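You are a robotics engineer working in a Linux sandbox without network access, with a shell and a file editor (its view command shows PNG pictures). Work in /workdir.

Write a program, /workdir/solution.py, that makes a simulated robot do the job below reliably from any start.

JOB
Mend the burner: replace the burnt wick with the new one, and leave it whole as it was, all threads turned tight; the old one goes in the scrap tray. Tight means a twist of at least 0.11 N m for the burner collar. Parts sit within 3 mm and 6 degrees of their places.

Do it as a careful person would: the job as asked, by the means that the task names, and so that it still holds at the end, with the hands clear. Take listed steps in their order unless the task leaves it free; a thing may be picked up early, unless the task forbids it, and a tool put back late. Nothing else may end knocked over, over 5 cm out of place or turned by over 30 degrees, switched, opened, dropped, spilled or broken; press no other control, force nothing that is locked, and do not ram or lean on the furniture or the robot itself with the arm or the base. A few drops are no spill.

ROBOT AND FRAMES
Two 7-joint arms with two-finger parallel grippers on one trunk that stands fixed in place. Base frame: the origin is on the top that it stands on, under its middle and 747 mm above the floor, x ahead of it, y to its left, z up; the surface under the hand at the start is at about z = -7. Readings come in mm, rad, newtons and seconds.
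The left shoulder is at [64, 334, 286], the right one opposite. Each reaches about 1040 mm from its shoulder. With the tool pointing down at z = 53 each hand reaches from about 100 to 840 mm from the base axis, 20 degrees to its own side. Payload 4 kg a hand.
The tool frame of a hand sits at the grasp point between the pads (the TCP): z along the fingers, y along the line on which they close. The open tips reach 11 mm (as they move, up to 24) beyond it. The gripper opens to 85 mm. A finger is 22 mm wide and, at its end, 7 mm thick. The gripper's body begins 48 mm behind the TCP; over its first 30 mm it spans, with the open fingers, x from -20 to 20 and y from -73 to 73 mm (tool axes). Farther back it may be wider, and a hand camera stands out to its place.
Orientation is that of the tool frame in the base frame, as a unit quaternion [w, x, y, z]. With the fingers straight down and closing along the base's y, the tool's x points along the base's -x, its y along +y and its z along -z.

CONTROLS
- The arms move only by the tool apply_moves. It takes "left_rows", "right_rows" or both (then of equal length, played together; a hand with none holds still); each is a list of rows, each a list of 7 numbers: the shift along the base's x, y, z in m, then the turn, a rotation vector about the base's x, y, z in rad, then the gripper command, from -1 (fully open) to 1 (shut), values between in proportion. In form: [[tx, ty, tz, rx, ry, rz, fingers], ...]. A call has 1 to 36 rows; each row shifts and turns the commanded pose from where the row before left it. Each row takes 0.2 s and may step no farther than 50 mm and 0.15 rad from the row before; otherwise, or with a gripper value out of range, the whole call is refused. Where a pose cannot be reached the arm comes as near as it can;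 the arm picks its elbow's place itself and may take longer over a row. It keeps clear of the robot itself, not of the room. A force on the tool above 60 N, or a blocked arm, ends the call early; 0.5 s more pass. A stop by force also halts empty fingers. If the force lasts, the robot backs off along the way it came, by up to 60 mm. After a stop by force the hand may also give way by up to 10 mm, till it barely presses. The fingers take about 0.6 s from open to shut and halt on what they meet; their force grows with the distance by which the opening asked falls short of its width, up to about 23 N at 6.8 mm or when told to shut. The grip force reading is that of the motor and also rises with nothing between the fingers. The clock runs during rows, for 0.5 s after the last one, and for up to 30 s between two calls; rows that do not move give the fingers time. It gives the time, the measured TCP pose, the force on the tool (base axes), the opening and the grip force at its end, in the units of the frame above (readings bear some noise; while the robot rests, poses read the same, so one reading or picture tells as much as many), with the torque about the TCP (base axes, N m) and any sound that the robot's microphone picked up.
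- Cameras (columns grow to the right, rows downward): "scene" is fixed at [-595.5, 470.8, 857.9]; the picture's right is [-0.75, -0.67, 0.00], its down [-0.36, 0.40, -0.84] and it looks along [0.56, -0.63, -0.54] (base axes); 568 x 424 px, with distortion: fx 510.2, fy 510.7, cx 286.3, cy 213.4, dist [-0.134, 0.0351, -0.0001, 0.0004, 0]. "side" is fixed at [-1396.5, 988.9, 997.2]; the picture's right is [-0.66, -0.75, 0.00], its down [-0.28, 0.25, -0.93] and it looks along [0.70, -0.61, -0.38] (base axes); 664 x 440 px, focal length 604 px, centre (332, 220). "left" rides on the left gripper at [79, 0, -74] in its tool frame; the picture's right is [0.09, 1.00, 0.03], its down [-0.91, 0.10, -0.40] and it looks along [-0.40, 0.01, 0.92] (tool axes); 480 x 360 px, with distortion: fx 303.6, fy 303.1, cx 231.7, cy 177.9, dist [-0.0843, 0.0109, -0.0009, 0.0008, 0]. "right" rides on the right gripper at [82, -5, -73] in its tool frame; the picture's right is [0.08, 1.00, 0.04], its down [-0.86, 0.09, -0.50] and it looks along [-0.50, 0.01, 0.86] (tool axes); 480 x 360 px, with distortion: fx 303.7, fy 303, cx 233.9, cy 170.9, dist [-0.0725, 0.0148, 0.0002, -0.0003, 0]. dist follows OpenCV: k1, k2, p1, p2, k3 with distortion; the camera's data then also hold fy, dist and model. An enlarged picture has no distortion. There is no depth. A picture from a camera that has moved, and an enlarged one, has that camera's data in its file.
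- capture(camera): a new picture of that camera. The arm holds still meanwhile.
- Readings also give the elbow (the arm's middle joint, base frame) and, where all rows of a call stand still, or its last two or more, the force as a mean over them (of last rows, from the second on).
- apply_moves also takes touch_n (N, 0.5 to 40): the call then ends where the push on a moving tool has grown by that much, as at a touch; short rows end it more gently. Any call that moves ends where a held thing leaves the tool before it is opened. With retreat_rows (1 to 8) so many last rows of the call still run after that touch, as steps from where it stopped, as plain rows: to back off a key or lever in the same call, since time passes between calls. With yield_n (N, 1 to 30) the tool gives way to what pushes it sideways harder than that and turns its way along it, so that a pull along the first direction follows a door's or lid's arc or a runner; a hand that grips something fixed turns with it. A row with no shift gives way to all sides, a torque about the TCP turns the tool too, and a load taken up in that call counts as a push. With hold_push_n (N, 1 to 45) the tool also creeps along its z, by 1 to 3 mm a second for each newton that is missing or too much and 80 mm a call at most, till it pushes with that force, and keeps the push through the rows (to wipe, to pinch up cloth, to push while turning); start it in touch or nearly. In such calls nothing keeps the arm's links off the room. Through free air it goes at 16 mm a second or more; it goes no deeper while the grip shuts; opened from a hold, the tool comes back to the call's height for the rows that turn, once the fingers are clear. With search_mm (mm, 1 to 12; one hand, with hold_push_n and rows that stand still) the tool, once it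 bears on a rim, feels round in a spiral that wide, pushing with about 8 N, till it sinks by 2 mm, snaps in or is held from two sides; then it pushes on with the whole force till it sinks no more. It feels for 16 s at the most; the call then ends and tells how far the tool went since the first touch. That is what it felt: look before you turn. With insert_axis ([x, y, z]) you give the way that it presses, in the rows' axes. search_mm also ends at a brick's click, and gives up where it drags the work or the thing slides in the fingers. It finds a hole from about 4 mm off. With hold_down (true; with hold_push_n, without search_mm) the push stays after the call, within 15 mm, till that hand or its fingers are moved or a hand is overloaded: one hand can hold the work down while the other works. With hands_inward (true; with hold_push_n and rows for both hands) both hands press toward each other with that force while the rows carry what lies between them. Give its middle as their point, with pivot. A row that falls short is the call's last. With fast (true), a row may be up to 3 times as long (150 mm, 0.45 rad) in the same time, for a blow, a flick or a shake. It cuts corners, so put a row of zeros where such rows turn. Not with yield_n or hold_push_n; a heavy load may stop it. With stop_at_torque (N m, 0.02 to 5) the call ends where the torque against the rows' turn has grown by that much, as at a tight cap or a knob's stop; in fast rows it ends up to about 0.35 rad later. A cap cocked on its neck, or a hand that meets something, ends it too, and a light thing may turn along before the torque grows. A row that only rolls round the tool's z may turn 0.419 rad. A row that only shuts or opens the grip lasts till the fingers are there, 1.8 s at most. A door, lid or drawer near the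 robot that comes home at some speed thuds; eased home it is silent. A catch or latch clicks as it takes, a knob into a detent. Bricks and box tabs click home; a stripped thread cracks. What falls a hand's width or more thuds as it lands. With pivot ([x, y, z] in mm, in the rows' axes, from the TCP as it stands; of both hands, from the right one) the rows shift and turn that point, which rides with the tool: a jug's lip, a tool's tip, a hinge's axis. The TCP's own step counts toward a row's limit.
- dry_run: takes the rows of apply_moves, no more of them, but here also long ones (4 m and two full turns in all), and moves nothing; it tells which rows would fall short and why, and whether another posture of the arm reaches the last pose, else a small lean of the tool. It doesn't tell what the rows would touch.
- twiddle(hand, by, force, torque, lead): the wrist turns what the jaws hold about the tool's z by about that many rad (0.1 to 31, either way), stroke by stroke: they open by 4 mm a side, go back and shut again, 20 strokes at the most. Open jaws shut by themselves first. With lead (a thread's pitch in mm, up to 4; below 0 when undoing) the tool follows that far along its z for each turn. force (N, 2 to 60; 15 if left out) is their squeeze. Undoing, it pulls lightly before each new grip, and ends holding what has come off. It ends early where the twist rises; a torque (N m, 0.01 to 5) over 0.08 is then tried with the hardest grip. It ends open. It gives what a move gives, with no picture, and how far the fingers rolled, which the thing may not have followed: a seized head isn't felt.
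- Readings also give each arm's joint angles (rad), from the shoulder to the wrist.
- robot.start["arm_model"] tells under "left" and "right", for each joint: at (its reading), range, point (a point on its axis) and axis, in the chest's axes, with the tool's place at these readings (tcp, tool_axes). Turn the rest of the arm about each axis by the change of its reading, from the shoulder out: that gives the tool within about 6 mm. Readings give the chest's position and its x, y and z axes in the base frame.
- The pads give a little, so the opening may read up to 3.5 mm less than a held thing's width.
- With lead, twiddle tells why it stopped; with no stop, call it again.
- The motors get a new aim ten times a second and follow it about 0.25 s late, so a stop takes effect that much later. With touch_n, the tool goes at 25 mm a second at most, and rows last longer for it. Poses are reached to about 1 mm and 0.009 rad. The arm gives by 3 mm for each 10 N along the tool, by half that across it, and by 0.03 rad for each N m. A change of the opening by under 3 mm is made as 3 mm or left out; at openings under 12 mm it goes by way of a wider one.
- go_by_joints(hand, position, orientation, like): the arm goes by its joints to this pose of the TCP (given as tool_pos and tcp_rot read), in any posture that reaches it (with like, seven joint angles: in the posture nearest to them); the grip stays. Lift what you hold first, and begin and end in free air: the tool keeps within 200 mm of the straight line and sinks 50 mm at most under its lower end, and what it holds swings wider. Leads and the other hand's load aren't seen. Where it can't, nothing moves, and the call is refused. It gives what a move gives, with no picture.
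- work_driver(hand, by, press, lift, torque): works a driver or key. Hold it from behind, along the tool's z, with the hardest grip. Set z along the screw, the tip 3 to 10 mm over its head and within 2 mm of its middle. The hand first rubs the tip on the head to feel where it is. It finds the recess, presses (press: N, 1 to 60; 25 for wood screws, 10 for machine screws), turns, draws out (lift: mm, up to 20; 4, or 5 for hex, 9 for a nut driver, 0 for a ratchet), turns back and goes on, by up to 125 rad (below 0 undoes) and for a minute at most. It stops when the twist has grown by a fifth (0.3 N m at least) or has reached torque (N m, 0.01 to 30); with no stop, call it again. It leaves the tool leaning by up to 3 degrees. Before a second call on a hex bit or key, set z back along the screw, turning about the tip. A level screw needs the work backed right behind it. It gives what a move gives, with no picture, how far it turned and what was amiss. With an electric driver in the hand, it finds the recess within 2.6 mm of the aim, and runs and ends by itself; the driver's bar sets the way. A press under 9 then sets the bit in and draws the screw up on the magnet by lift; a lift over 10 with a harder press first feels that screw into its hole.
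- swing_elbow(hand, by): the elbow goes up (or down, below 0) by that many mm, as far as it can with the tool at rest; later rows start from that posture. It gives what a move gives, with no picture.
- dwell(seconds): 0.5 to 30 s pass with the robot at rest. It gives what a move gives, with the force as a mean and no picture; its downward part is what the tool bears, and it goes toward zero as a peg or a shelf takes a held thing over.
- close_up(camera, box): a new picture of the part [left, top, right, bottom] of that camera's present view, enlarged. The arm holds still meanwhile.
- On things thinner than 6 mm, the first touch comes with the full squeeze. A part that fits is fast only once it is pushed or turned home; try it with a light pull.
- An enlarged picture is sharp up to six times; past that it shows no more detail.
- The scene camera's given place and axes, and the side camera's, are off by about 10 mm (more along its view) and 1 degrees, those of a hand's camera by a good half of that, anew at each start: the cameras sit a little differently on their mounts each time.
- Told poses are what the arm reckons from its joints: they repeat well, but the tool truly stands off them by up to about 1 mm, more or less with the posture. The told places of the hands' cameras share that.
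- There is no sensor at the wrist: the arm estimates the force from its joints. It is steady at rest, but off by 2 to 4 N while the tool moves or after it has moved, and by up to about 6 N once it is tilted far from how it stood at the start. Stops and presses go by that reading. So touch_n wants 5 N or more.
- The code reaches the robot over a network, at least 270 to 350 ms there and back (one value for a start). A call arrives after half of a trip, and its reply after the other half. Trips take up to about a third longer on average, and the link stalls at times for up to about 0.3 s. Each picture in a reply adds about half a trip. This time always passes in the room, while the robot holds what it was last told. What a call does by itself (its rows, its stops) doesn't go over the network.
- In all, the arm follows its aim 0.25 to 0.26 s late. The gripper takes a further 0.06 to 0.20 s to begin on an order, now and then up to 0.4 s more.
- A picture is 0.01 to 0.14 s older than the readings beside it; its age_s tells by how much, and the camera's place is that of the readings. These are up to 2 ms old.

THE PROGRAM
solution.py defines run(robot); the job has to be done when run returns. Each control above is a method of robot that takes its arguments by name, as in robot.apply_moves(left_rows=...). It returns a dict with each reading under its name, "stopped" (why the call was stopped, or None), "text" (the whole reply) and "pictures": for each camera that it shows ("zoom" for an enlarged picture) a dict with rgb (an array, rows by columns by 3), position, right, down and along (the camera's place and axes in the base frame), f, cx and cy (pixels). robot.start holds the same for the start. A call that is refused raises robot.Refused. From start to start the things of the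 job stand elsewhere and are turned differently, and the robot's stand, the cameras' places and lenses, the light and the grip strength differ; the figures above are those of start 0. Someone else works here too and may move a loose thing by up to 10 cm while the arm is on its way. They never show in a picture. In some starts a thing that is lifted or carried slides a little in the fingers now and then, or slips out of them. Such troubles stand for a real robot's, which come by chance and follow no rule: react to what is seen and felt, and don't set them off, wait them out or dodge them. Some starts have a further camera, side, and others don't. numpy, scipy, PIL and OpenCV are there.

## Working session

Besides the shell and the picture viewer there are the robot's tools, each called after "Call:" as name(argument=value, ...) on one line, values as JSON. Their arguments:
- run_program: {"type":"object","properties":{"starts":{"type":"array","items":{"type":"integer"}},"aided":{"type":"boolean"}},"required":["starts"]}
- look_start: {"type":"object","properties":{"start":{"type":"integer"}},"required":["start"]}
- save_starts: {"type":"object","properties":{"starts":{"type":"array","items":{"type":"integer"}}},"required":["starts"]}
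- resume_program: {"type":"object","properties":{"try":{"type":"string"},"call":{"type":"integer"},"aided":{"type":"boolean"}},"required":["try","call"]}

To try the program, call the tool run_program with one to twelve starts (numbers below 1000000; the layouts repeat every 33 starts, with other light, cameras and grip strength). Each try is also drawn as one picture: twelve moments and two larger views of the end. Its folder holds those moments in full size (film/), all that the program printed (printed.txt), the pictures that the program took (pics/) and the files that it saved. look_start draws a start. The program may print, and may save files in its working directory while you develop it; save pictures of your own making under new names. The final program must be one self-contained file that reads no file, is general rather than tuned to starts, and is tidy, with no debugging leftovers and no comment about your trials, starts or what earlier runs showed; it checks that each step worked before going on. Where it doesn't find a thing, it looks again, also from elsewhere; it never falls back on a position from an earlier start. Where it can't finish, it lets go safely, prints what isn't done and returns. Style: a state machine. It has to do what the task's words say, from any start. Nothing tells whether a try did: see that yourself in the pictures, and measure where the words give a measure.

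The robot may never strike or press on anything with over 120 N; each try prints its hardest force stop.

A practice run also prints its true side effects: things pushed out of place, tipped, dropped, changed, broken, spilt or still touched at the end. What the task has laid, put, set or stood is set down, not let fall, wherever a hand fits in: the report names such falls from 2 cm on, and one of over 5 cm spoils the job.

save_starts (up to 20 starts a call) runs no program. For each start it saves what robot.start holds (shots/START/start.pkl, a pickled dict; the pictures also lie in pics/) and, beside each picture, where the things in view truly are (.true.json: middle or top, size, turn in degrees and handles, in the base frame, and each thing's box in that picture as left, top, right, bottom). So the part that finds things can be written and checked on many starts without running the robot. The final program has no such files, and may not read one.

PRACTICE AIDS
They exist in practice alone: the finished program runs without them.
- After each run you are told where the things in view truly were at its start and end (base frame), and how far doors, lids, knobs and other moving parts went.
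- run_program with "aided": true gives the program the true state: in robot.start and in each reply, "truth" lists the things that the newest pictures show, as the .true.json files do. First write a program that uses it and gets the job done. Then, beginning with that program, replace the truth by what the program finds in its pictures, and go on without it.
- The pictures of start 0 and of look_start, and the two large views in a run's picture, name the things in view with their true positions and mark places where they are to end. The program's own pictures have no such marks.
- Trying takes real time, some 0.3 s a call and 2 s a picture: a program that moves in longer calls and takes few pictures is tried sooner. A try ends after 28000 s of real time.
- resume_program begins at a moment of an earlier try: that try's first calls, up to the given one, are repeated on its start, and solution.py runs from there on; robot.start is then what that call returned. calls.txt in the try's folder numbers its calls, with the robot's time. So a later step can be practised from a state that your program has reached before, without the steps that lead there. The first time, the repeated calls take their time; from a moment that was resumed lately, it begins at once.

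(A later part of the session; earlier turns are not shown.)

```bash
cd /workdir && wc -l dev/src/*.py && cat dev/build.sh && cat dev/src/a_head.py dev/src/b_chain.py dev/src/c_room.py
```

```text
   92 dev/src/a_head.py
  104 dev/src/b_chain.py
   51 dev/src/c_room.py
  244 dev/src/d_arm.py
  152 dev/src/e_view.py
  268 dev/src/f_solid.py
  381 dev/src/g_bench.py
  337 dev/src/h_hands.py
  401 dev/src/i_job.py
 2030 total
#!/bin/sh
cd /workdir; cat dev/src/*.py "$@" > solution.py; python -m py_compile solution.py
"""Mend the spirit burner: change its burnt wick for the new one.

Lengths are in mm and angles in rad, in the base frame unless said otherwise.
"""
import collections
import contextlib
import itertools

import cv2
import numpy as np
from scipy import ndimage
from scipy.spatial import ConvexHull, cKDTree
from scipy.spatial.transform import Rotation

UP = np.array([0.0, 0.0, 1.0])
LEVEL = np.eye(3)[:2]
AZIMUTHS = np.arange(24) * np.pi / 12


class Setback(Exception):
    """A step did not work; the state machine looks again and has another try."""


class Stuck(Setback):
    """A part does not come off."""


class OutOfReach(Setback):
    """The arm has no posture in which it could do the step."""


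# ---------------------------------------------------------------- geometry

def unit(v):
    return v / np.maximum(np.linalg.norm(v, axis=-1, keepdims=True), 1e-9)


def norm(v):
    return np.linalg.norm(v, axis=-1)


def apart(a, b):
    """The distance between points as seen from above."""
    return norm((a - b)[..., :2])


def ramp(value, zero, one):
    return np.clip((value - zero) / (one - zero), 0, 1)


def wrap(angle):
    return (angle + np.pi) % (2 * np.pi) - np.pi


def rot(vector):
    return Rotation.from_rotvec(vector).as_matrix()


def rotvec(matrix):
    return Rotation.from_matrix(matrix).as_rotvec()


def rot_z(a):
    c, s = np.cos(a), np.sin(a)
    return np.array([[c, -s, 0.0], [s, c, 0.0], [0.0, 0.0, 1.0]])


def rot_y(a):
    c, s = np.cos(a), np.sin(a)
    return np.array([[c, 0.0, s], [0.0, 1.0, 0.0], [-s, 0.0, c]])


def heading(azimuth):
    return np.array([np.cos(azimuth), np.sin(azimuth), 0.0])


def azimuth_of(v):
    return np.arctan2(v[1], v[0])


def angle_between(a, b):
    return np.arctan2(norm(np.cross(a, b)), a @ b)


def swing(a, b):
    """The shortest turn that takes direction a to direction b."""
    return rot(unit(np.cross(a, b)) * angle_between(a, b))


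def tool_down(azimuth, pitch=0.0):
    """Fingers down with the camera towards azimuth; pitch swings the fingers that way."""
    return rot_z(azimuth) @ rot_y(-pitch) @ np.diag([1.0, -1.0, -1.0])


# ---------------------------------------------------------------- the robot's shape

def beads(a, b, radius, count):
    """A row of spheres (x, y, z, radius) from a to b."""
    return np.column_stack([np.linspace(a, b, count), np.full(count, float(radius))])


MAST = np.vstack([beads([0, 0, 15], [0, 0, 75], 54, 3),
                  beads([38, -12, 112], [-110, -12, 125], 22, 9),
                  beads([38, 12, 112], [-110, 12, 125], 22, 9),
                  beads([-22, 0, 125], [-172, 0, 736], 26, 28),
                  beads([-130, -30, 815], [-130, 30, 815], 70, 2)])
HAND = np.vstack([beads([0, 0, -105], [0, 0, -280], 42, 6),
                  beads([0, -22, -72], [0, 22, -72], 25, 3),
                  beads([88, 0, -90], [60, 0, -125], 27, 2),
                  beads([62, -28, -160], [62, 28, -160], 25, 3),
                  beads([-48, 0, -100], [-48, 0, -115], 27, 2)])


def tip_reach(gap):
    """How far the finger tips stand out beyond the TCP at this opening."""
    return 24.0 - 13.0 * (gap / 85.0) ** 2


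def finger_beads(gap):
    out, tip = gap / 2, tip_reach(gap)
    one = np.vstack([beads([-6, out + 4, tip - 5], [6, out + 4, tip - 5], 6, 2),
                     beads([0, out + 7, tip - 18], [0, out + 12, tip - 40], 13, 2),
                     beads([0, out + 18, tip - 55], [0, 42 + out / 3, -72], 19, 2)])
    return np.vstack([one, one * [1, -1, 1, 1]])


def dots(points):
    return np.column_stack([points, np.zeros(len(points))])


def carried(spheres, tcp, tool):
    """Spheres given in the tool frame, at each of a stack of poses."""
    placed = np.repeat(spheres[None], len(tcp), axis=0)
    placed[..., :3] = tcp[:, None] + spheres[:, :3] @ tool.transpose(0, 2, 1)
    return placed


def room_between(a, b):
    """The room that each sphere of a has from the nearest one of b; either may be a stack of sets."""
    b = np.swapaxes(b, -1, -2)
    squares = ((a[..., :3] ** 2).sum(-1, keepdims=True) + (b[..., :3, :] ** 2).sum(-2, keepdims=True)
               - 2 * a[..., :3] @ b[..., :3, :])
    return (np.sqrt(np.maximum(squares, 0)) - a[..., 3:] - b[..., 3:, :]).min(-1)


class Chain:
    """Kinematics of one arm. The methods take a stack of postures."""

    def __init__(self, start, name):
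        model = start["arm_model"][name]
        frame, origin = np.array(start["chest axes"]), np.array(start["chest position"])
        self.at = np.array(model["at"])
        self.low, self.high = np.array(model["range"]).T
        self.points = np.array(model["point"]) @ frame + origin
        self.axes = unit(np.array(model["axis"]) @ frame)
        self.tcp = np.array(model["tcp"]) @ frame + origin
        self.tool = rot(rotvec((np.array(model["tool_axes"]) @ frame).T))
        self.foot = self.points[0] * [1, 1, 0]
        self.column = beads(self.foot, self.foot + self.points[1, 2] * UP, 56, 9)

    def forward(self, q):
        """Points on the joints' axes, those axes, the TCP and the tool's orientation."""
        turn, shift = np.broadcast_to(np.eye(3), (len(q), 3, 3)), np.zeros((len(q), 3))
        points, axes = np.empty((2, len(q), 7, 3))
        for j, angle in enumerate((q - self.at).T[:, :, None, None]):
            points[:, j], axes[:, j] = turn @ self.points[j] + shift, turn @ self.axes[j]
            k = np.cross(np.eye(3), self.axes[j])
            turn = turn @ (np.eye(3) + np.sin(angle) * k + (1 - np.cos(angle)) * (k @ k))
            shift = points[:, j] - turn @ self.points[j]
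        return points, axes, turn @ self.tcp + shift, turn @ self.tool

    def solve(self, q, pos, tool, rounds, keep_off=None):
        """Move the postures towards the poses by least joint motion; also give what is left over."""
        for _ in range(rounds):
            points, axes, tcp, turn = self.forward(q)
            miss = np.hstack([(pos - tcp) / 1000, rotvec(tool @ turn.transpose(0, 2, 1))])
            jacobian = np.concatenate([np.cross(axes, tcp[:, None] - points) / 1000, axes], axis=2)
            square = jacobian.transpose(0, 2, 1) @ jacobian + 1e-5 * np.eye(6)
            step = (jacobian @ np.linalg.solve(square, miss[..., None]))[..., 0]
            q = q + step / np.maximum(1, np.abs(step).max(1, keepdims=True) / 0.7)
            if keep_off is not None:
                q = np.clip(wrap(q), self.low + keep_off, self.high - keep_off)
        return q, np.abs(miss).max(1)

    def margin(self, q):
        return np.minimum(q - self.low, self.high - q).min(-1)

    def spheres(self, q, in_hand):
        """Shoulder and upper arm, elbow and forearm, and hand as three stacks of spheres."""
        points, axes, tcp, tool = self.forward(q)
        along, across = np.linspace(0, 1, 7)[1:-1, None], np.array([[-24.0], [24.0]])
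        parts = [np.hstack([points[:, [j]] + across * axes[:, [j]],
                            points[:, [j]] * (1 - along) + points[:, [j + 2]] * along]) for j in (1, 3)]
        parts[1] = np.hstack([parts[1], points[:, [5]] + across * axes[:, [5]]])
        upper, fore = (np.pad(part, ((0, 0), (0, 0), (0, 1)), constant_values=52) for part in parts)
        return upper, fore, carried(in_hand, tcp, tool)


# ---------------------------------------------------------------- the surroundings

class Area:
    """A convex area, seen from above."""

    def __init__(self, spheres):
        self.corners = np.zeros((0, 2))
        self.widen(spheres)

    def widen(self, spheres):
        places = spheres[:, None, :2] + spheres[:, None, 3:] * np.array([heading(a)[:2] for a in AZIMUTHS[::2]])
        hull = ConvexHull(np.vstack([self.corners, places.reshape(-1, 2)]))
        self.corners, self.sides = hull.points[hull.vertices], hull.equations

    def depth(self, points):
        return -(points[..., :2] @ self.sides[:, :2].T + self.sides[:, 2]).max(-1)


class Room:
    """What the arms keep clear of: the table, the walls, known solids, seen points and all that is unseen."""

    CELL, SPAN, TALLEST, AMPLE = 20.0, 1700.0, 310.0, 45.0

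    def __init__(self):
        self.table = 0.0
        self.solids = {}
        self.set_points(np.zeros((0, 3)))
        self.indoors = Area(MAST)
        line = np.arange(-self.SPAN, self.SPAN, self.CELL) + self.CELL / 2
        self.cells = np.stack(np.meshgrid(line, line, [0.0], indexing="ij"), -1)[:, :, 0]
        self.unseen = np.full(self.cells.shape[:2], self.TALLEST)

    def set_points(self, points):
        self.points, self.tree = points, cKDTree(points)

    def unseen_height(self, points):
        """How high a thing could stand at these places without having been noticed."""
        index = ((points[..., :2] + self.SPAN) / self.CELL).astype(int)
        return self.unseen[index[..., 0], index[..., 1]]

    def clearance(self, spheres, ignore=()):
        """The room, up to AMPLE, that each sphere has."""
        above = spheres[..., 2] - self.table - self.unseen_height(spheres)
        room = np.minimum(np.minimum(above, self.indoors.depth(spheres)) - spheres[..., 3], self.AMPLE)
        low = spheres[..., 2] - spheres[..., 3] < self.TALLEST + 2 * self.AMPLE
        near = self.tree.query(spheres[low][:, :3], distance_upper_bound=55 + self.AMPLE)[0]
        room[low] = np.minimum(room[low], near - spheres[low][:, 3])
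        solids = [MAST] + [solid for name, solid in self.solids.items() if name not in ignore]
        return np.minimum(room, room_between(spheres, np.vstack(solids)))
```

```bash
cd /workdir && cat dev/src/d_arm.py dev/src/h_hands.py
```

```text
# ---------------------------------------------------------------- moving an arm

class Arm:
    """One arm with its gripper and camera. It plans on the other arm standing parked."""

    PARKED = np.array([1.0, -0.33, 0.0, 0.6, 0.0, 0.4, 0.0])

    def __init__(self, robot, name, room):
        self.robot, self.name, self.room = robot, name, room
        self.chain = Chain(robot.start, name)
        self.random = np.random.default_rng(1)
        self.whim = 0.0
        self.load = np.zeros((0, 4))
        self.opening = 85.0
        self.mount, self.calibrated = np.zeros(6), False
        self.read(robot.start)
        self.aim, self.aim_tool = self.pos, self.tool
        self.first_view = View(robot.start["pictures"][name], self)
        self.eye = (self.first_view.pos - self.pos) @ self.tool
        self.gaze = unit(self.first_view.axes @ [0, -0.15, 1]) @ self.tool
        self.plumb = np.arctan2(-self.gaze[0], self.gaze[2])
        self.own = (name, name + " parked")
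        room.solids[name + " column"] = self.chain.column
        room.solids[name + " parked"] = np.hstack(self.chain.spheres(self.PARKED[None], self.shape()))[0]
        room.indoors.widen(np.vstack([room.solids[name] + [0, 0, 0, 15], [*self.chain.foot, 220]]))

    def read(self, reply):
        self.reply = reply
        self.pos = np.array(reply[self.name + "_tool_pos"], float)
        self.tool = Rotation.from_quat(np.roll(reply[self.name + "_tcp_rot"], -1)).as_matrix()
        self.q = np.array(reply[self.name + "_joint angles"], float)
        self.gap = reply[self.name + "_finger_gap"]
        self.force = np.array(reply[self.name + "_contact_force"], float)
        self.torque = np.array(reply[self.name + "_ft_torque"], float)
        self.room.solids[self.name] = np.hstack(self.chain.spheres(self.q[None], self.shape()))[0]

    def shape(self):
        return np.vstack([HAND, finger_beads(self.gap), self.load])

    def clearance(self, q, shape, ignore=()):
        upper, fore, hand = self.chain.spheres(q, shape)
        room = self.room.clearance(np.hstack([upper[:, 4:], fore, hand]), (*self.own, *ignore))
        return np.hstack([room, room_between(upper, hand)])

    # ---- straight moves

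    def play(self, steps, **options):
        """Play rows of (shift, turn). True if a touch ended them."""
        grip = float(np.clip(1 - 2 * self.opening / 85, -1, 1))
        for first in range(0, len(steps), 36):
            part = np.array(steps[first:first + 36], float)
            rows = [[*(step[:3] / 1000).tolist(), *step[3:].tolist(), grip] for step in part]
            self.read(self.robot.apply_moves(**{self.name + "_rows": rows}, **options))
            stopped = self.reply["stopped"] or ("out of reach" if "out of reach" in self.reply["text"] else "")
            if stopped and "touch_n" in options and "as was asked" in stopped:
                way = unit(part[:, :3].sum(0))
                self.aim = self.aim + way * ((self.pos - self.aim) @ way)
                return True
            if stopped:
                self.halted(stopped)
            self.aim = self.aim + part[:, :3].sum(0)
            self.aim_tool = rot(part[:, 3:].sum(0)) @ self.aim_tool
        return False

    def halted(self, why):
        self.aim, self.aim_tool = self.pos, self.tool
        raise (OutOfReach if why == "out of reach" else Setback)(why)

    def move(self, pos, tool=None, step=25.0, **options):
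        shift = pos - self.aim
        turn = np.zeros(3) if tool is None else rotvec(tool @ self.aim_tool.T)
        count = int(np.ceil(max(norm(shift) / step, norm(turn) / 0.14, 1)))
        return self.play([np.r_[shift, turn] / count] * count, **options)

    def shift(self, by, **options):
        return self.move(self.aim + by, **options)

    def touch_down(self, pos, beyond):
        """Sink till something bears the tool, which should be at pos. A touch higher up counts if it is felt twice."""
        last = np.inf
        while self.move(pos - beyond * UP, step=1, touch_n=5):
            if not pos[2] + 2.5 < self.pos[2] < last - 1.5:
                return True
            last = self.pos[2]
            self.shift(2 * UP)
        return False

    def roll(self, angle, wait=0, step=0.2, **options):
        """Turn about the vertical, after so many rows at rest."""
        count = int(np.ceil(abs(angle) / step))
        self.play([np.zeros(6)] * wait + [np.r_[0, 0, 0, UP * angle / max(count, 1)]] * count, **options)

    def grip(self, opening):
        if abs(opening - self.opening) > 0.5:
            self.opening = opening
            self.play([np.zeros(6)])

    # ---- choosing a posture, and getting there

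    def choose(self, routes, costs, shape, ignore=()):
        """Of routes (lists of poses joined by straight moves), the best one that the arm can follow.

        Gives its index, the posture to begin it in and its whole cost, or None.
        """
        if not routes:
            return None
        ignore = ("left", "right", *self.own, *ignore)
        pos, tool = (np.array([[pose[k] for pose in route] for route in routes]) for k in (0, 1))
        poses = [(pos[:, 0], tool[:, 0])]
        for k in range(1, pos.shape[1]):
            shift, turn = pos[:, k] - pos[:, k - 1], rotvec(tool[:, k] @ tool[:, k - 1].transpose(0, 2, 1))
            count = int(np.ceil(max(norm(shift).max() / 35, norm(turn).max() / 0.3, 1)))
            poses += [(pos[:, k - 1] + shift * part, rot(turn * part) @ tool[:, k - 1])
                      for part in np.linspace(0, 1, count + 1)[1:]]
        room = np.min([self.room.clearance(carried(shape, *pose), ignore) for pose in poses], axis=0)
        costs = np.array(costs, float) + self.whim * self.random.random(len(routes))
        order = [i for i in np.argsort(costs + self.crowding(room)) if room[i].min() > 0]
        for first in range(0, len(order), 36):
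            index = np.repeat(order[first:first + 36], 30)
            q = self.random.uniform(self.chain.low, self.chain.high, (len(index), 7)) * [1, .5, .7, 1, .7, 1, 1]
            q[::30] = self.q
            q, miss = self.chain.solve(q, pos[index, 0], tool[index, 0], 24, keep_off=0.12)
            begin, margin, space = q, np.full(len(q), 0.5), np.full((len(q), 1), Room.AMPLE)
            good = miss < 1e-3
            for pose in poses:
                index, begin, q, margin, space = (a[good] for a in (index, begin, q, margin, space))
                if not len(q):
                    break
                last, (q, miss) = q, self.chain.solve(q, pose[0][index], pose[1][index], 2)
                margin = np.minimum(margin, self.chain.margin(q))
                space = np.minimum(space, self.clearance(q, shape, ignore))
                good = (miss < 0.03) & (margin > 0.08) & (space.min(1) > 0) & (np.abs(q - last).max(1) < 0.5)
            else:
                if good.any():
                    elbow, detour = self.chain.forward(q)[0][:, 3, 2], 0.8 if len(self.load) else 0.12
                    total = (costs[index] + self.crowding(space) + 8 * (0.5 - margin) ** 2
                             + (np.maximum(600 - elbow, 0) / 200) ** 2 + detour * norm(begin - self.q))
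                    best = np.argmin(np.where(good, total, np.inf))
                    return index[best], begin[best], total[best]
        return None

    @staticmethod
    def crowding(room):
        return ((1 - np.clip(room / 25, 0, 1)) ** 2).sum(-1)

    def joint_path(self, goal):
        """Postures that lead to the goal with room to spare, by two random trees."""
        shape = self.shape()
        ends = np.array([self.q, goal])
        at_ends = self.clearance(ends, shape) - 2

        def free(a, b):
            q = np.linspace(a, b, int(np.abs(b - a).max() / 0.05) + 2)
            need = np.minimum((at_ends + 20 * norm(q[:, None] - ends)[..., None]).min(1), 25)
            return (self.clearance(q, shape) >= need).all()

        if free(*ends):
            return list(ends)
        trees = [[[ends[0]]], [[ends[1]]]]
        for turn in range(1500):
            mine, other = trees[turn % 2], trees[1 - turn % 2]
            wish = ends[0] + self.random.random() * (goal - ends[0]) + self.random.normal(0, 0.3 + turn / 500, 7)
            wish = np.clip(wish, self.chain.low + 0.12, self.chain.high - 0.12)
            branch = min(mine, key=lambda b: norm(b[-1] - wish))
            new = branch[-1] + (wish - branch[-1]) * min(1, self.random.uniform(0.2, 1.5) / norm(wish - branch[-1]))
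            if not free(branch[-1], new):
                continue
            mine.append(branch + [new])
            meet = min(other, key=lambda b: norm(b[-1] - new))
            if free(new, meet[-1]):
                rest = (mine[-1] + meet[::-1])[::1 - 2 * (turn % 2)]
                path = [rest[0]]
                while len(rest) > 1:
                    far = next((k for k in range(len(rest) - 1, 1, -1) if free(rest[0], rest[k])), 1)
                    rest = rest[far:]
                    path.append(rest[0])
                return path
        raise OutOfReach("there is no free way for the %s arm" % self.name)

    def travel(self, goal, pose=None):
        """Go by the joints to a posture, in hops that are short enough to keep to the checked path."""
        if pose is not None and np.abs(goal - self.q).max() < 0.06:
            self.move(*pose)
            return
        path = self.joint_path(goal)
        hops = [q for a, b in zip(path, path[1:]) for q in np.linspace(a, b, int(np.abs(b - a)[:6].max() / 0.8) + 2)[1:]]
        while hops:
            _, _, (tcp,), (tool,) = self.chain.forward(hops[0][None])
            if pose is not None and len(hops) == 1:
                tcp, tool = pose
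            quaternion = np.roll(Rotation.from_matrix(tool).as_quat(), 1)
            try:
                self.read(self.robot.go_by_joints(hand=self.name, position=tcp.tolist(),
                                                  orientation=quaternion.tolist(), like=hops[0].tolist()))
            except self.robot.Refused as refusal:
                if np.abs(hops[0] - self.q).max() < 0.15:
                    raise Setback(str(refusal))
                hops.insert(0, (self.q + hops[0]) / 2)
                continue
            if self.reply["stopped"]:
                self.halted(self.reply["stopped"])
            self.aim, self.aim_tool = tcp, tool
            hops.pop(0)

    def begin(self, routes, costs, shape=None, ignore=()):
        """Go to the start of the best of the routes and give its index."""
        choice = self.choose(routes, costs, self.shape() if shape is None else shape, ignore)
        if choice is None:
            raise OutOfReach("the %s arm has no room or reach for this step" % self.name)
        self.travel(choice[1], routes[choice[0]][0])
        return choice[0]

    def park(self):
        """Stand upright, out of the other arm's way."""
        if norm(self.chain.forward(self.PARKED[None])[2] - self.pos) > 30:
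            self.travel(self.PARKED)

    # ---- looking

    def viewing(self, point, distance, azimuth, pitch):
        """The pose in which the camera has the point in the clear part of its picture."""
        tool = tool_down(azimuth, pitch)
        return point - tool @ (self.eye + distance * self.gaze), tool

    def look(self):
        reply = self.robot.capture(camera=self.name)
        return View(reply["pictures"][self.name], self)

    def look_closely(self, solid, margin):
        """An enlarged picture of the solid's place."""
        camera, spheres = self.first_view, solid.spheres()
        camera.correct(self.mount)
        sides = camera.axes.T[:2] @ camera.tool @ self.tool.T
        points = np.vstack([spheres[:, :3] + (1.2 * spheres[:, 3:] + margin) * side for side in (*sides, *-sides)])
        pixels = camera.project((points - self.pos) @ self.tool @ camera.tool.T + camera.tcp)
        low, high = np.clip([pixels.min(0), pixels.max(0)], 0, camera.size)
        half = camera.size * np.clip(((high - low) / camera.size).max(), 1 / 6, 1) / 2
        if half[0] > 0.42 * camera.size[0]:
            return self.look()
        middle = np.clip((low + high) / 2, half, camera.size - half)
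        box = np.round(np.r_[middle - half, middle + half]).astype(int).tolist()
        return View(self.robot.close_up(camera=self.name, box=box)["pictures"]["zoom"], self)


# ---------------------------------------------------------------- handling the parts

# How far down a part the finger tips may go, how wide it is there, the tool's pitches against its axis (best first),
# by how much the open fingers are wider than the part, and how the tool may be rolled and skewed if the part lies.
Grip = collections.namedtuple("Grip", "height width pitches play slants", defaults=[20.0, ((0, 0),)])
SLEEVE = Grip(74.0, 12.5, (-0.72, -0.6, -0.85, -0.48, -1.0))
GRIPS = {"jar": Grip(20.0, 59.2, (1.05, 1.2, 0.9)), "old wick": SLEEVE, "new wick": SLEEVE,
         "collar": Grip(66.0, 33.0, (0,)), "guard": Grip(76.0, 50.0, (0,)), "cap": Grip(106.0, 13.3, (0,))}
ACROSS = tuple(side * pitch for pitch in (1.45, 1.57, 1.3, 1.7, 1.15, 1.83, 1.96, 2.1) for side in (-1, 1))
SLANTS = tuple(itertools.product((0, -0.15, 0.15, -0.3, 0.3), (0, -0.3, 0.3, -0.6, 0.6)))
NUDGES = [np.zeros(3)] + [1.2 * heading(a) for a in AZIMUTHS[::4]] + [2.4 * heading(a) for a in AZIMUTHS[1::2]]


def hover(pos, tool):
    """The pose from which the hand comes to a grasp, and to which it draws back."""
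    return pos - 45 * tool[:, 2] + 8 * UP, tool


class Hands(Bench):
    """Taking, carrying, fitting and screwing. What the hand holds is kept as a solid in the tool frame."""

    def __init__(self, robot):
        super().__init__(robot)
        self.held = None
        self.handled, self.grip = None, None
        self.turned = 0.0

    def holder(self, name):
        """The name of the thing that this part belongs to at present."""
        return "jar" if name in self.burner.parts else name

    def part(self, name):
        return self.things[name] if name in self.things else self.burner.made_of(name)

    @property
    def width(self):
        return self.grip.width * self.scale

    def open_shape(self, grip):
        return np.vstack([HAND, finger_beads(grip.width * self.scale + grip.play)])

    def rise_for(self, solid):
        """How far a part has to rise to pass over the burner."""
        return max(self.burner.at(70 if solid.tubes == WICK else 98)[2] + 14 - solid.lowest, 5)

    # ---- taking

    @staticmethod
    def skewed(solid, grip, skew):
        """The solid as it lies once the closing fingers have turned it their way."""
        return solid.moved(0, rot_z(skew), solid.at(grip.height + 11))

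    def overhang(self, grip, tool):
        """How far the open finger tips' lowest corner lies under their middle."""
        return np.abs(tool[2, :2]) @ [11, (grip.width * self.scale + grip.play) / 2 + 7]

    def grasp(self, solid, grip, azimuth=0.0, pitch=0.0, skew=0.0):
        """The tool's pose for a grasp; azimuth and pitch are meant in the solid's own frame."""
        solid = self.skewed(solid, grip, skew)
        tool, depth = solid.frame @ tool_down(azimuth, pitch), np.sign(pitch) * (5 if solid.upright else 9)
        tip = solid.at(grip.height) + solid.frame @ (11 * abs(np.sin(pitch)) * UP + depth * heading(azimuth))
        tip[2] = max(tip[2], self.room.table + 1.5 + self.overhang(grip, tool))
        return tip - tip_reach(grip.width * self.scale) * tool[:, 2], tool

    def grasps(self, solid, grip, onward):
        """The angles, routes and costs of the ways to grasp a solid and then shift it onward."""
        if solid.upright:
            options = list(itertools.product(AZIMUTHS, grip.pitches, [0]))
        else:
            options = [(np.pi * (pitch > 0) + roll, pitch, skew) for pitch in grip.pitches for roll, skew in grip.slants]
        poses = [self.grasp(solid, grip, *option) for option in options]
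        routes = [[hover(pos, tool), (pos, tool)] + [(pos + shift, tool) for shift in onward] for pos, tool in poses]
        costs = [2.5 * grip.pitches.index(pitch) / len(grip.pitches) + 3 * abs(skew) + 8 * abs(tool[2, 1])
                 for (_, pitch, skew), (_, tool) in zip(options, poses)]
        return options, routes, costs

    def seize(self, name, grip, onward):
        """Close the fingers on a part, in a posture from which the arm can make the onward shifts."""
        self.handled, self.grip = name, grip
        arm, width, over_jar = self.arm, self.width, apart(self.part(name).middle, self.burner.origin) < 25
        options, routes, costs = self.grasps(self.part(name), grip, onward)
        arm.grip(width + grip.play)
        azimuth, pitch, skew = options[arm.begin(routes, costs, ignore=[name, "jar"] if over_jar else [name])]
        self.follow(self.holder(name))
        solid = self.part(name)
        pos, tool = self.grasp(solid, grip, azimuth, pitch, skew)
        arm.move(*hover(pos, tool))
        if arm.move(pos + 8 * UP, step=4, touch_n=7) or solid.upright and arm.move(pos, step=2, touch_n=7):
            raise Setback("the fingers met something on their way to the %s" % name)
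        if not solid.upright and solid.radius < 20:
            if not arm.move(pos - 18 * UP, step=1, touch_n=5):
                raise Setback("the table was not felt beside the %s" % name)
            trace("felt", arm.pos - pos, arm.force)
            arm.shift(UP * (pos[2] - self.room.table + tool[2, 2] * tip_reach(arm.gap) - self.overhang(grip, tool)))
        arm.grip(width - 9 if width > 22 else 0)
        trace("grip", name, arm.gap - width)
        if abs(arm.gap - width) > 3.5:
            raise Setback("the fingers did not get the %s" % name)
        solid = self.skewed(solid, grip, skew)
        self.hold(solid.moved(0, rot(solid.axis * (azimuth - np.pi * (pitch > 0)))))
        if self.holder(name) != name:
            self.note(self.burner.without(name))
        self.forget(name)

    def take(self, name, grip):
        """Pick a part up. If it is on the burner, make sure that the jar does not come along."""
        arm, fitted, rise = self.arm, self.holder(name) != name, self.rise_for(self.part(name))
        self.seize(name, grip, [rise * UP])
        start = arm.aim
        if fitted:
            arm.move(start + 7 * UP, step=2)
            if self.jar_is_lifted(7):
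                arm.move(start - 3 * UP, step=1, touch_n=5)
                self.leave_on_burner()
                raise Stuck("the %s does not come off the jar" % name)
        arm.move(start + rise * UP, step=4)
        self.check_held()

    def jar_is_lifted(self, height):
        view = self.arm.look_closely(self.burner, 8)
        standing, lifted = (fit(self.burner.moved(up * UP), [view], freedom(0.2 * LEVEL), (1.5, 1, 0.7),
                                [self.in_hand()])[1] for up in (0, height))
        trace("lifted?", "%.2f %.2f" % (standing, lifted))
        return lifted > standing + 0.05

    # ---- carrying

    def hold(self, solid):
        arm = self.arm
        self.held = Solid(solid.parts, (solid.origin - arm.pos) @ arm.tool, solid.scale, arm.tool.T @ solid.frame)
        arm.load = self.held.spheres()

    def in_hand(self):
        arm, held = self.arm, self.held
        return Solid(held.parts, arm.pos + arm.tool @ held.origin, held.scale, arm.tool @ held.frame)

    def check_held(self):
        """See how the part sits in the fingers; it may have slid or turned between them."""
        arm, guess = self.arm, self.in_hand()
        view = arm.look_closely(guess, 8)
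        x, y, z = arm.tool.T
        shapes = [guess.moved(0, rot(turn * y), arm.pos + 16 * z) for turn in np.linspace(-0.4, 0.4, 11)]
        free = freedom([2 * x, 0.5 * y, 2 * z], [0.04 * y])
        solid, support = fit(guess, [view], free)
        for shape in search(view, shapes, 14, 4, np.array([x, z])):
            rival = fit(shape, [view], free)
            if rival[1] > support + 0.05:
                solid, support = rival
        trace("held", view, solid, support, (solid.middle - guess.middle) @ arm.tool, rotvec(solid.frame @ guess.frame.T) @ y, guess)
        if support < (0.32 if guess.tubes == WICK else 0.45):
            raise Setback("the %s does not sit in the fingers as it should" % guess.parts[0])
        self.hold(solid)

    def pose_for(self, goal):
        """The tool's pose that brings the held part to the goal."""
        tool = goal.frame @ self.held.frame.T
        return goal.origin - tool @ self.held.origin, tool

    def carry(self, goals, costs, rise, ignore=()):
        """Bring the held part so high over the best of the goals, and give that goal."""
        arm, poses = self.arm, [self.pose_for(goal) for goal in goals]
        routes = [[(pos + rise * UP, tool), (pos + 4 * UP, tool), hover(pos, tool)] for pos, tool in poses]
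        costs = [cost + 0.5 * norm(rotvec(tool @ arm.tool.T)) for cost, (_, tool) in zip(costs, poses)]
        goal = goals[arm.begin(routes, costs, self.open_shape(self.grip), ignore)]
        self.check_held()
        pos, tool = self.pose_for(goal)
        arm.move(pos + rise * UP, tool)
        return goal

    # ---- putting down

    def lose_hold(self):
        self.note(self.in_hand())
        self.held, self.arm.load = None, np.zeros((0, 4))

    def draw_back(self):
        arm = self.arm
        arm.grip(self.width + self.grip.play)
        arm.shift(4 * UP)
        arm.move(hover(arm.aim, arm.aim_tool)[0], step=12)

    def leave_on_burner(self):
        self.lose_hold()
        self.forget(self.handled)
        self.note(self.burner.made_of(*self.burner.parts, self.handled))
        self.draw_back()

    def set_down(self, goal):
        """Lower the held part till it bears on what is under the goal, let go of it and see that it stays."""
        arm, pos = self.arm, self.pose_for(goal)[0]
        near = np.r_[pos[:2], min(pos[2] + 10, arm.aim[2])]
        if arm.move(near, step=4, touch_n=7):
            arm.shift(3 * UP)
        if not arm.touch_down(pos, 14):
            raise Setback("nothing was felt under the %s" % self.handled)
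        trace("down", goal.parts, arm.pos - pos, arm.force)
        if arm.pos[2] > pos[2] + 14:
            raise Setback("something lies where the %s was to go" % self.handled)
        self.lose_hold()
        self.note(goal)
        self.draw_back()
        return self.follow(self.handled)

    def set_aside(self, arms=None):
        """Put the held part on a free spot of the table that these arms reach. A wick is laid, the rest is stood."""
        lying = self.held.tubes == WICK
        options = list(itertools.product(self.free_spots(arms or [self.arm], 40 if lying else 25), AZIMUTHS[::2]))
        if not options:
            raise Setback("there is no free spot for the %s" % self.handled)
        goals = [self.resting([self.handled], place, azimuth, lying) for (place, _), azimuth in options]
        self.set_down(self.carry(goals, [cost for (_, cost), _ in options], self.rise_for(goals[0])))

    def fit_on(self):
        """Put the held part in its place on the burner. Where it stops short, feel round for the way in."""
        arm, name, thread = self.arm, self.handled, 3.5 * (self.handled == "collar")
        goals = [Solid([name], self.burner.origin, self.scale, rot_z(azimuth)) for azimuth in AZIMUTHS]
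        goal = self.carry(goals, np.zeros(len(goals)), self.rise_for(goals[0]), ignore=["jar"])
        self.check_burner_stayed()
        pos = self.pose_for(goal)[0]
        for nudge in NUDGES:
            arm.move(np.r_[(pos + nudge)[:2], arm.aim[2]])
            arm.touch_down(pos + nudge + thread * UP, 5 + thread)
            trace("fit", name, nudge, arm.pos - pos, arm.force)
            if arm.pos[2] < pos[2] + thread + 3.5:
                self.leave_on_burner()
                return
            arm.shift(4 * UP)
            self.check_held()
            pos = self.pose_for(goal)[0]
        raise Setback("the %s would not go into its place" % name)

    def check_burner_stayed(self):
        view = self.arm.look_closely(self.burner, 8)
        seen, support = fit(self.burner, [view], freedom(3 * LEVEL), others=[self.in_hand()], in_view=0.1)
        trace("examine", view, seen, support)
        if support < 0.33 or apart(seen.middle, self.burner.middle) > 4:
            raise Setback("the burner is not where it was")

    def look_at_seat(self, name):
        return self.arm.look_closely(self.burner.made_of(name).moved(8 * UP), 14)

    def look_for_on_burner(self, name, *earlier_views):
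        """See from above the burner whether the part is on it. It belongs to it only if it sits in its place."""
        rest = self.burner.without(name)
        solid = self.on_burner(name, [*earlier_views, self.look_at_seat(name)])
        off = solid and solid.middle - rest.made_of(name).middle
        if solid and norm(off[:2]) < 6 and -2.5 < off[2] < (6 if name == "collar" else 2.5) and solid.axis[2] > 0.997:
            self.forget(name)
            self.note(rest.made_of(*rest.parts, name))
        else:
            self.note(rest)
            self.note(solid or self.things.get(name, rest.made_of(name)))
        return solid

    # ---- the collar's thread

    def plan_strokes(self, arm, burner, way):
        """The longest stroke on the collar that the arm has good room for, its first posture and pose; or None."""
        pos, plans = self.grasp(burner, GRIPS["collar"])[0], []
        for length in (4.7, 3.6, 2.4, 1.6, 1.0):
            routes = [[hover(pos, tool_down(a))] + [(pos, tool_down(a + way * length * k / 2)) for k in range(3)]
                      + [hover(pos, tool_down(a + way * length))] for a in AZIMUTHS]
            choice = arm.choose(routes, np.zeros(len(routes)), self.open_shape(GRIPS["collar"]), ["jar"])
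            if choice:
                plans.append((choice[2] + 4 / length, length, choice[1], routes[choice[0]][0]))
        return min(plans, key=lambda plan: plan[0], default=None)

    def strokes(self, angle):
        """Split a turn into strokes. For each, grip the collar anew by its sides and give the stroke's angle."""
        arm, self.handled, self.grip = self.arm, "collar", GRIPS["collar"]
        plan = self.plan_strokes(arm, self.burner, np.sign(angle))
        if plan is None:
            raise OutOfReach("the %s arm has no room to turn the collar" % arm.name)
        arm.grip(self.width + self.grip.play)
        arm.travel(*plan[2:])
        count = int(abs(angle) / plan[1]) + 1
        for stroke in range(count):
            if stroke:
                self.draw_back()
                arm.roll(-angle / count)
            self.follow("jar")
            pos = self.grasp(self.burner, self.grip)[0]
            arm.move(np.r_[pos[:2], arm.aim[2]])
            if arm.move(pos, step=4, touch_n=7):
                raise Setback("the fingers met something on their way to the collar")
            arm.grip(0)
            if abs(arm.gap - self.width) > 3.5:
                raise Setback("the fingers did not get the collar")
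            yield angle / count
            trace("stroke", arm)
        self.draw_back()

    def spin_collar(self, angle):
        """Turn the collar by its sides, pressing the jar on the table so that it stays."""
        arm, start = self.arm, 0.4 * (angle > 0)
        for stroke in self.strokes(angle):
            if start:
                arm.roll(start, wait=3, hold_push_n=12)
            arm.roll(stroke - start, wait=3, hold_push_n=6 if angle > 0 else 8)
            arm.roll(0, wait=4, hold_push_n=1)
            arm.aim, start = np.r_[arm.aim[:2], arm.pos[2]], 0

    def press_collar(self, force, angle):
        """Press the finger tips on the collar's top and turn; that gives more twist than a grip on its sides."""
        arm, gap, self.handled, self.grip = self.arm, 12.5 * self.scale + 4, "collar", GRIPS["collar"]
        top = self.burner.at(75) + tip_reach(gap) * UP
        arm.grip(gap + 12)
        arm.begin([[hover(top, tool_down(a)), (top, tool_down(a)), (top, tool_down(a + angle)),
                    hover(top, tool_down(a + angle))] for a in AZIMUTHS], np.zeros(len(AZIMUTHS)), ignore=["jar"])
        self.follow("jar")
        top = self.burner.at(75) + tip_reach(gap) * UP
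        arm.move(top + 8 * UP, step=8)
        arm.grip(gap)
        if not arm.move(top - 8 * UP, step=0.6, touch_n=5):
            raise Setback("the collar was not felt")
        trace("top", arm.pos[2] - top[2], arm.force)
        arm.roll(angle, wait=8, step=0.1, hold_push_n=force)
        trace("stroke", arm)
        arm.opening += 6
        arm.shift(15 * UP, step=2)
        arm.aim = np.r_[arm.aim[:2], arm.pos[2]]
        self.draw_back()

    def turn_burner(self, angle, place):
        """Lift the burner a little by its tight collar, turn it and stand it on the place."""
        arm = self.arm
        for stroke in self.strokes(angle):
            shift = (place - self.burner.origin) * [1, 1, 0]
            arm.shift(5 * UP, step=2)
            arm.roll(stroke)
            arm.shift(shift, step=3, touch_n=7)
            arm.shift(-12 * UP, step=1, touch_n=6)
            self.note(self.burner.moved(shift))
            self.label, self.turned = self.label + stroke, self.turned + stroke
        self.follow("jar")
```

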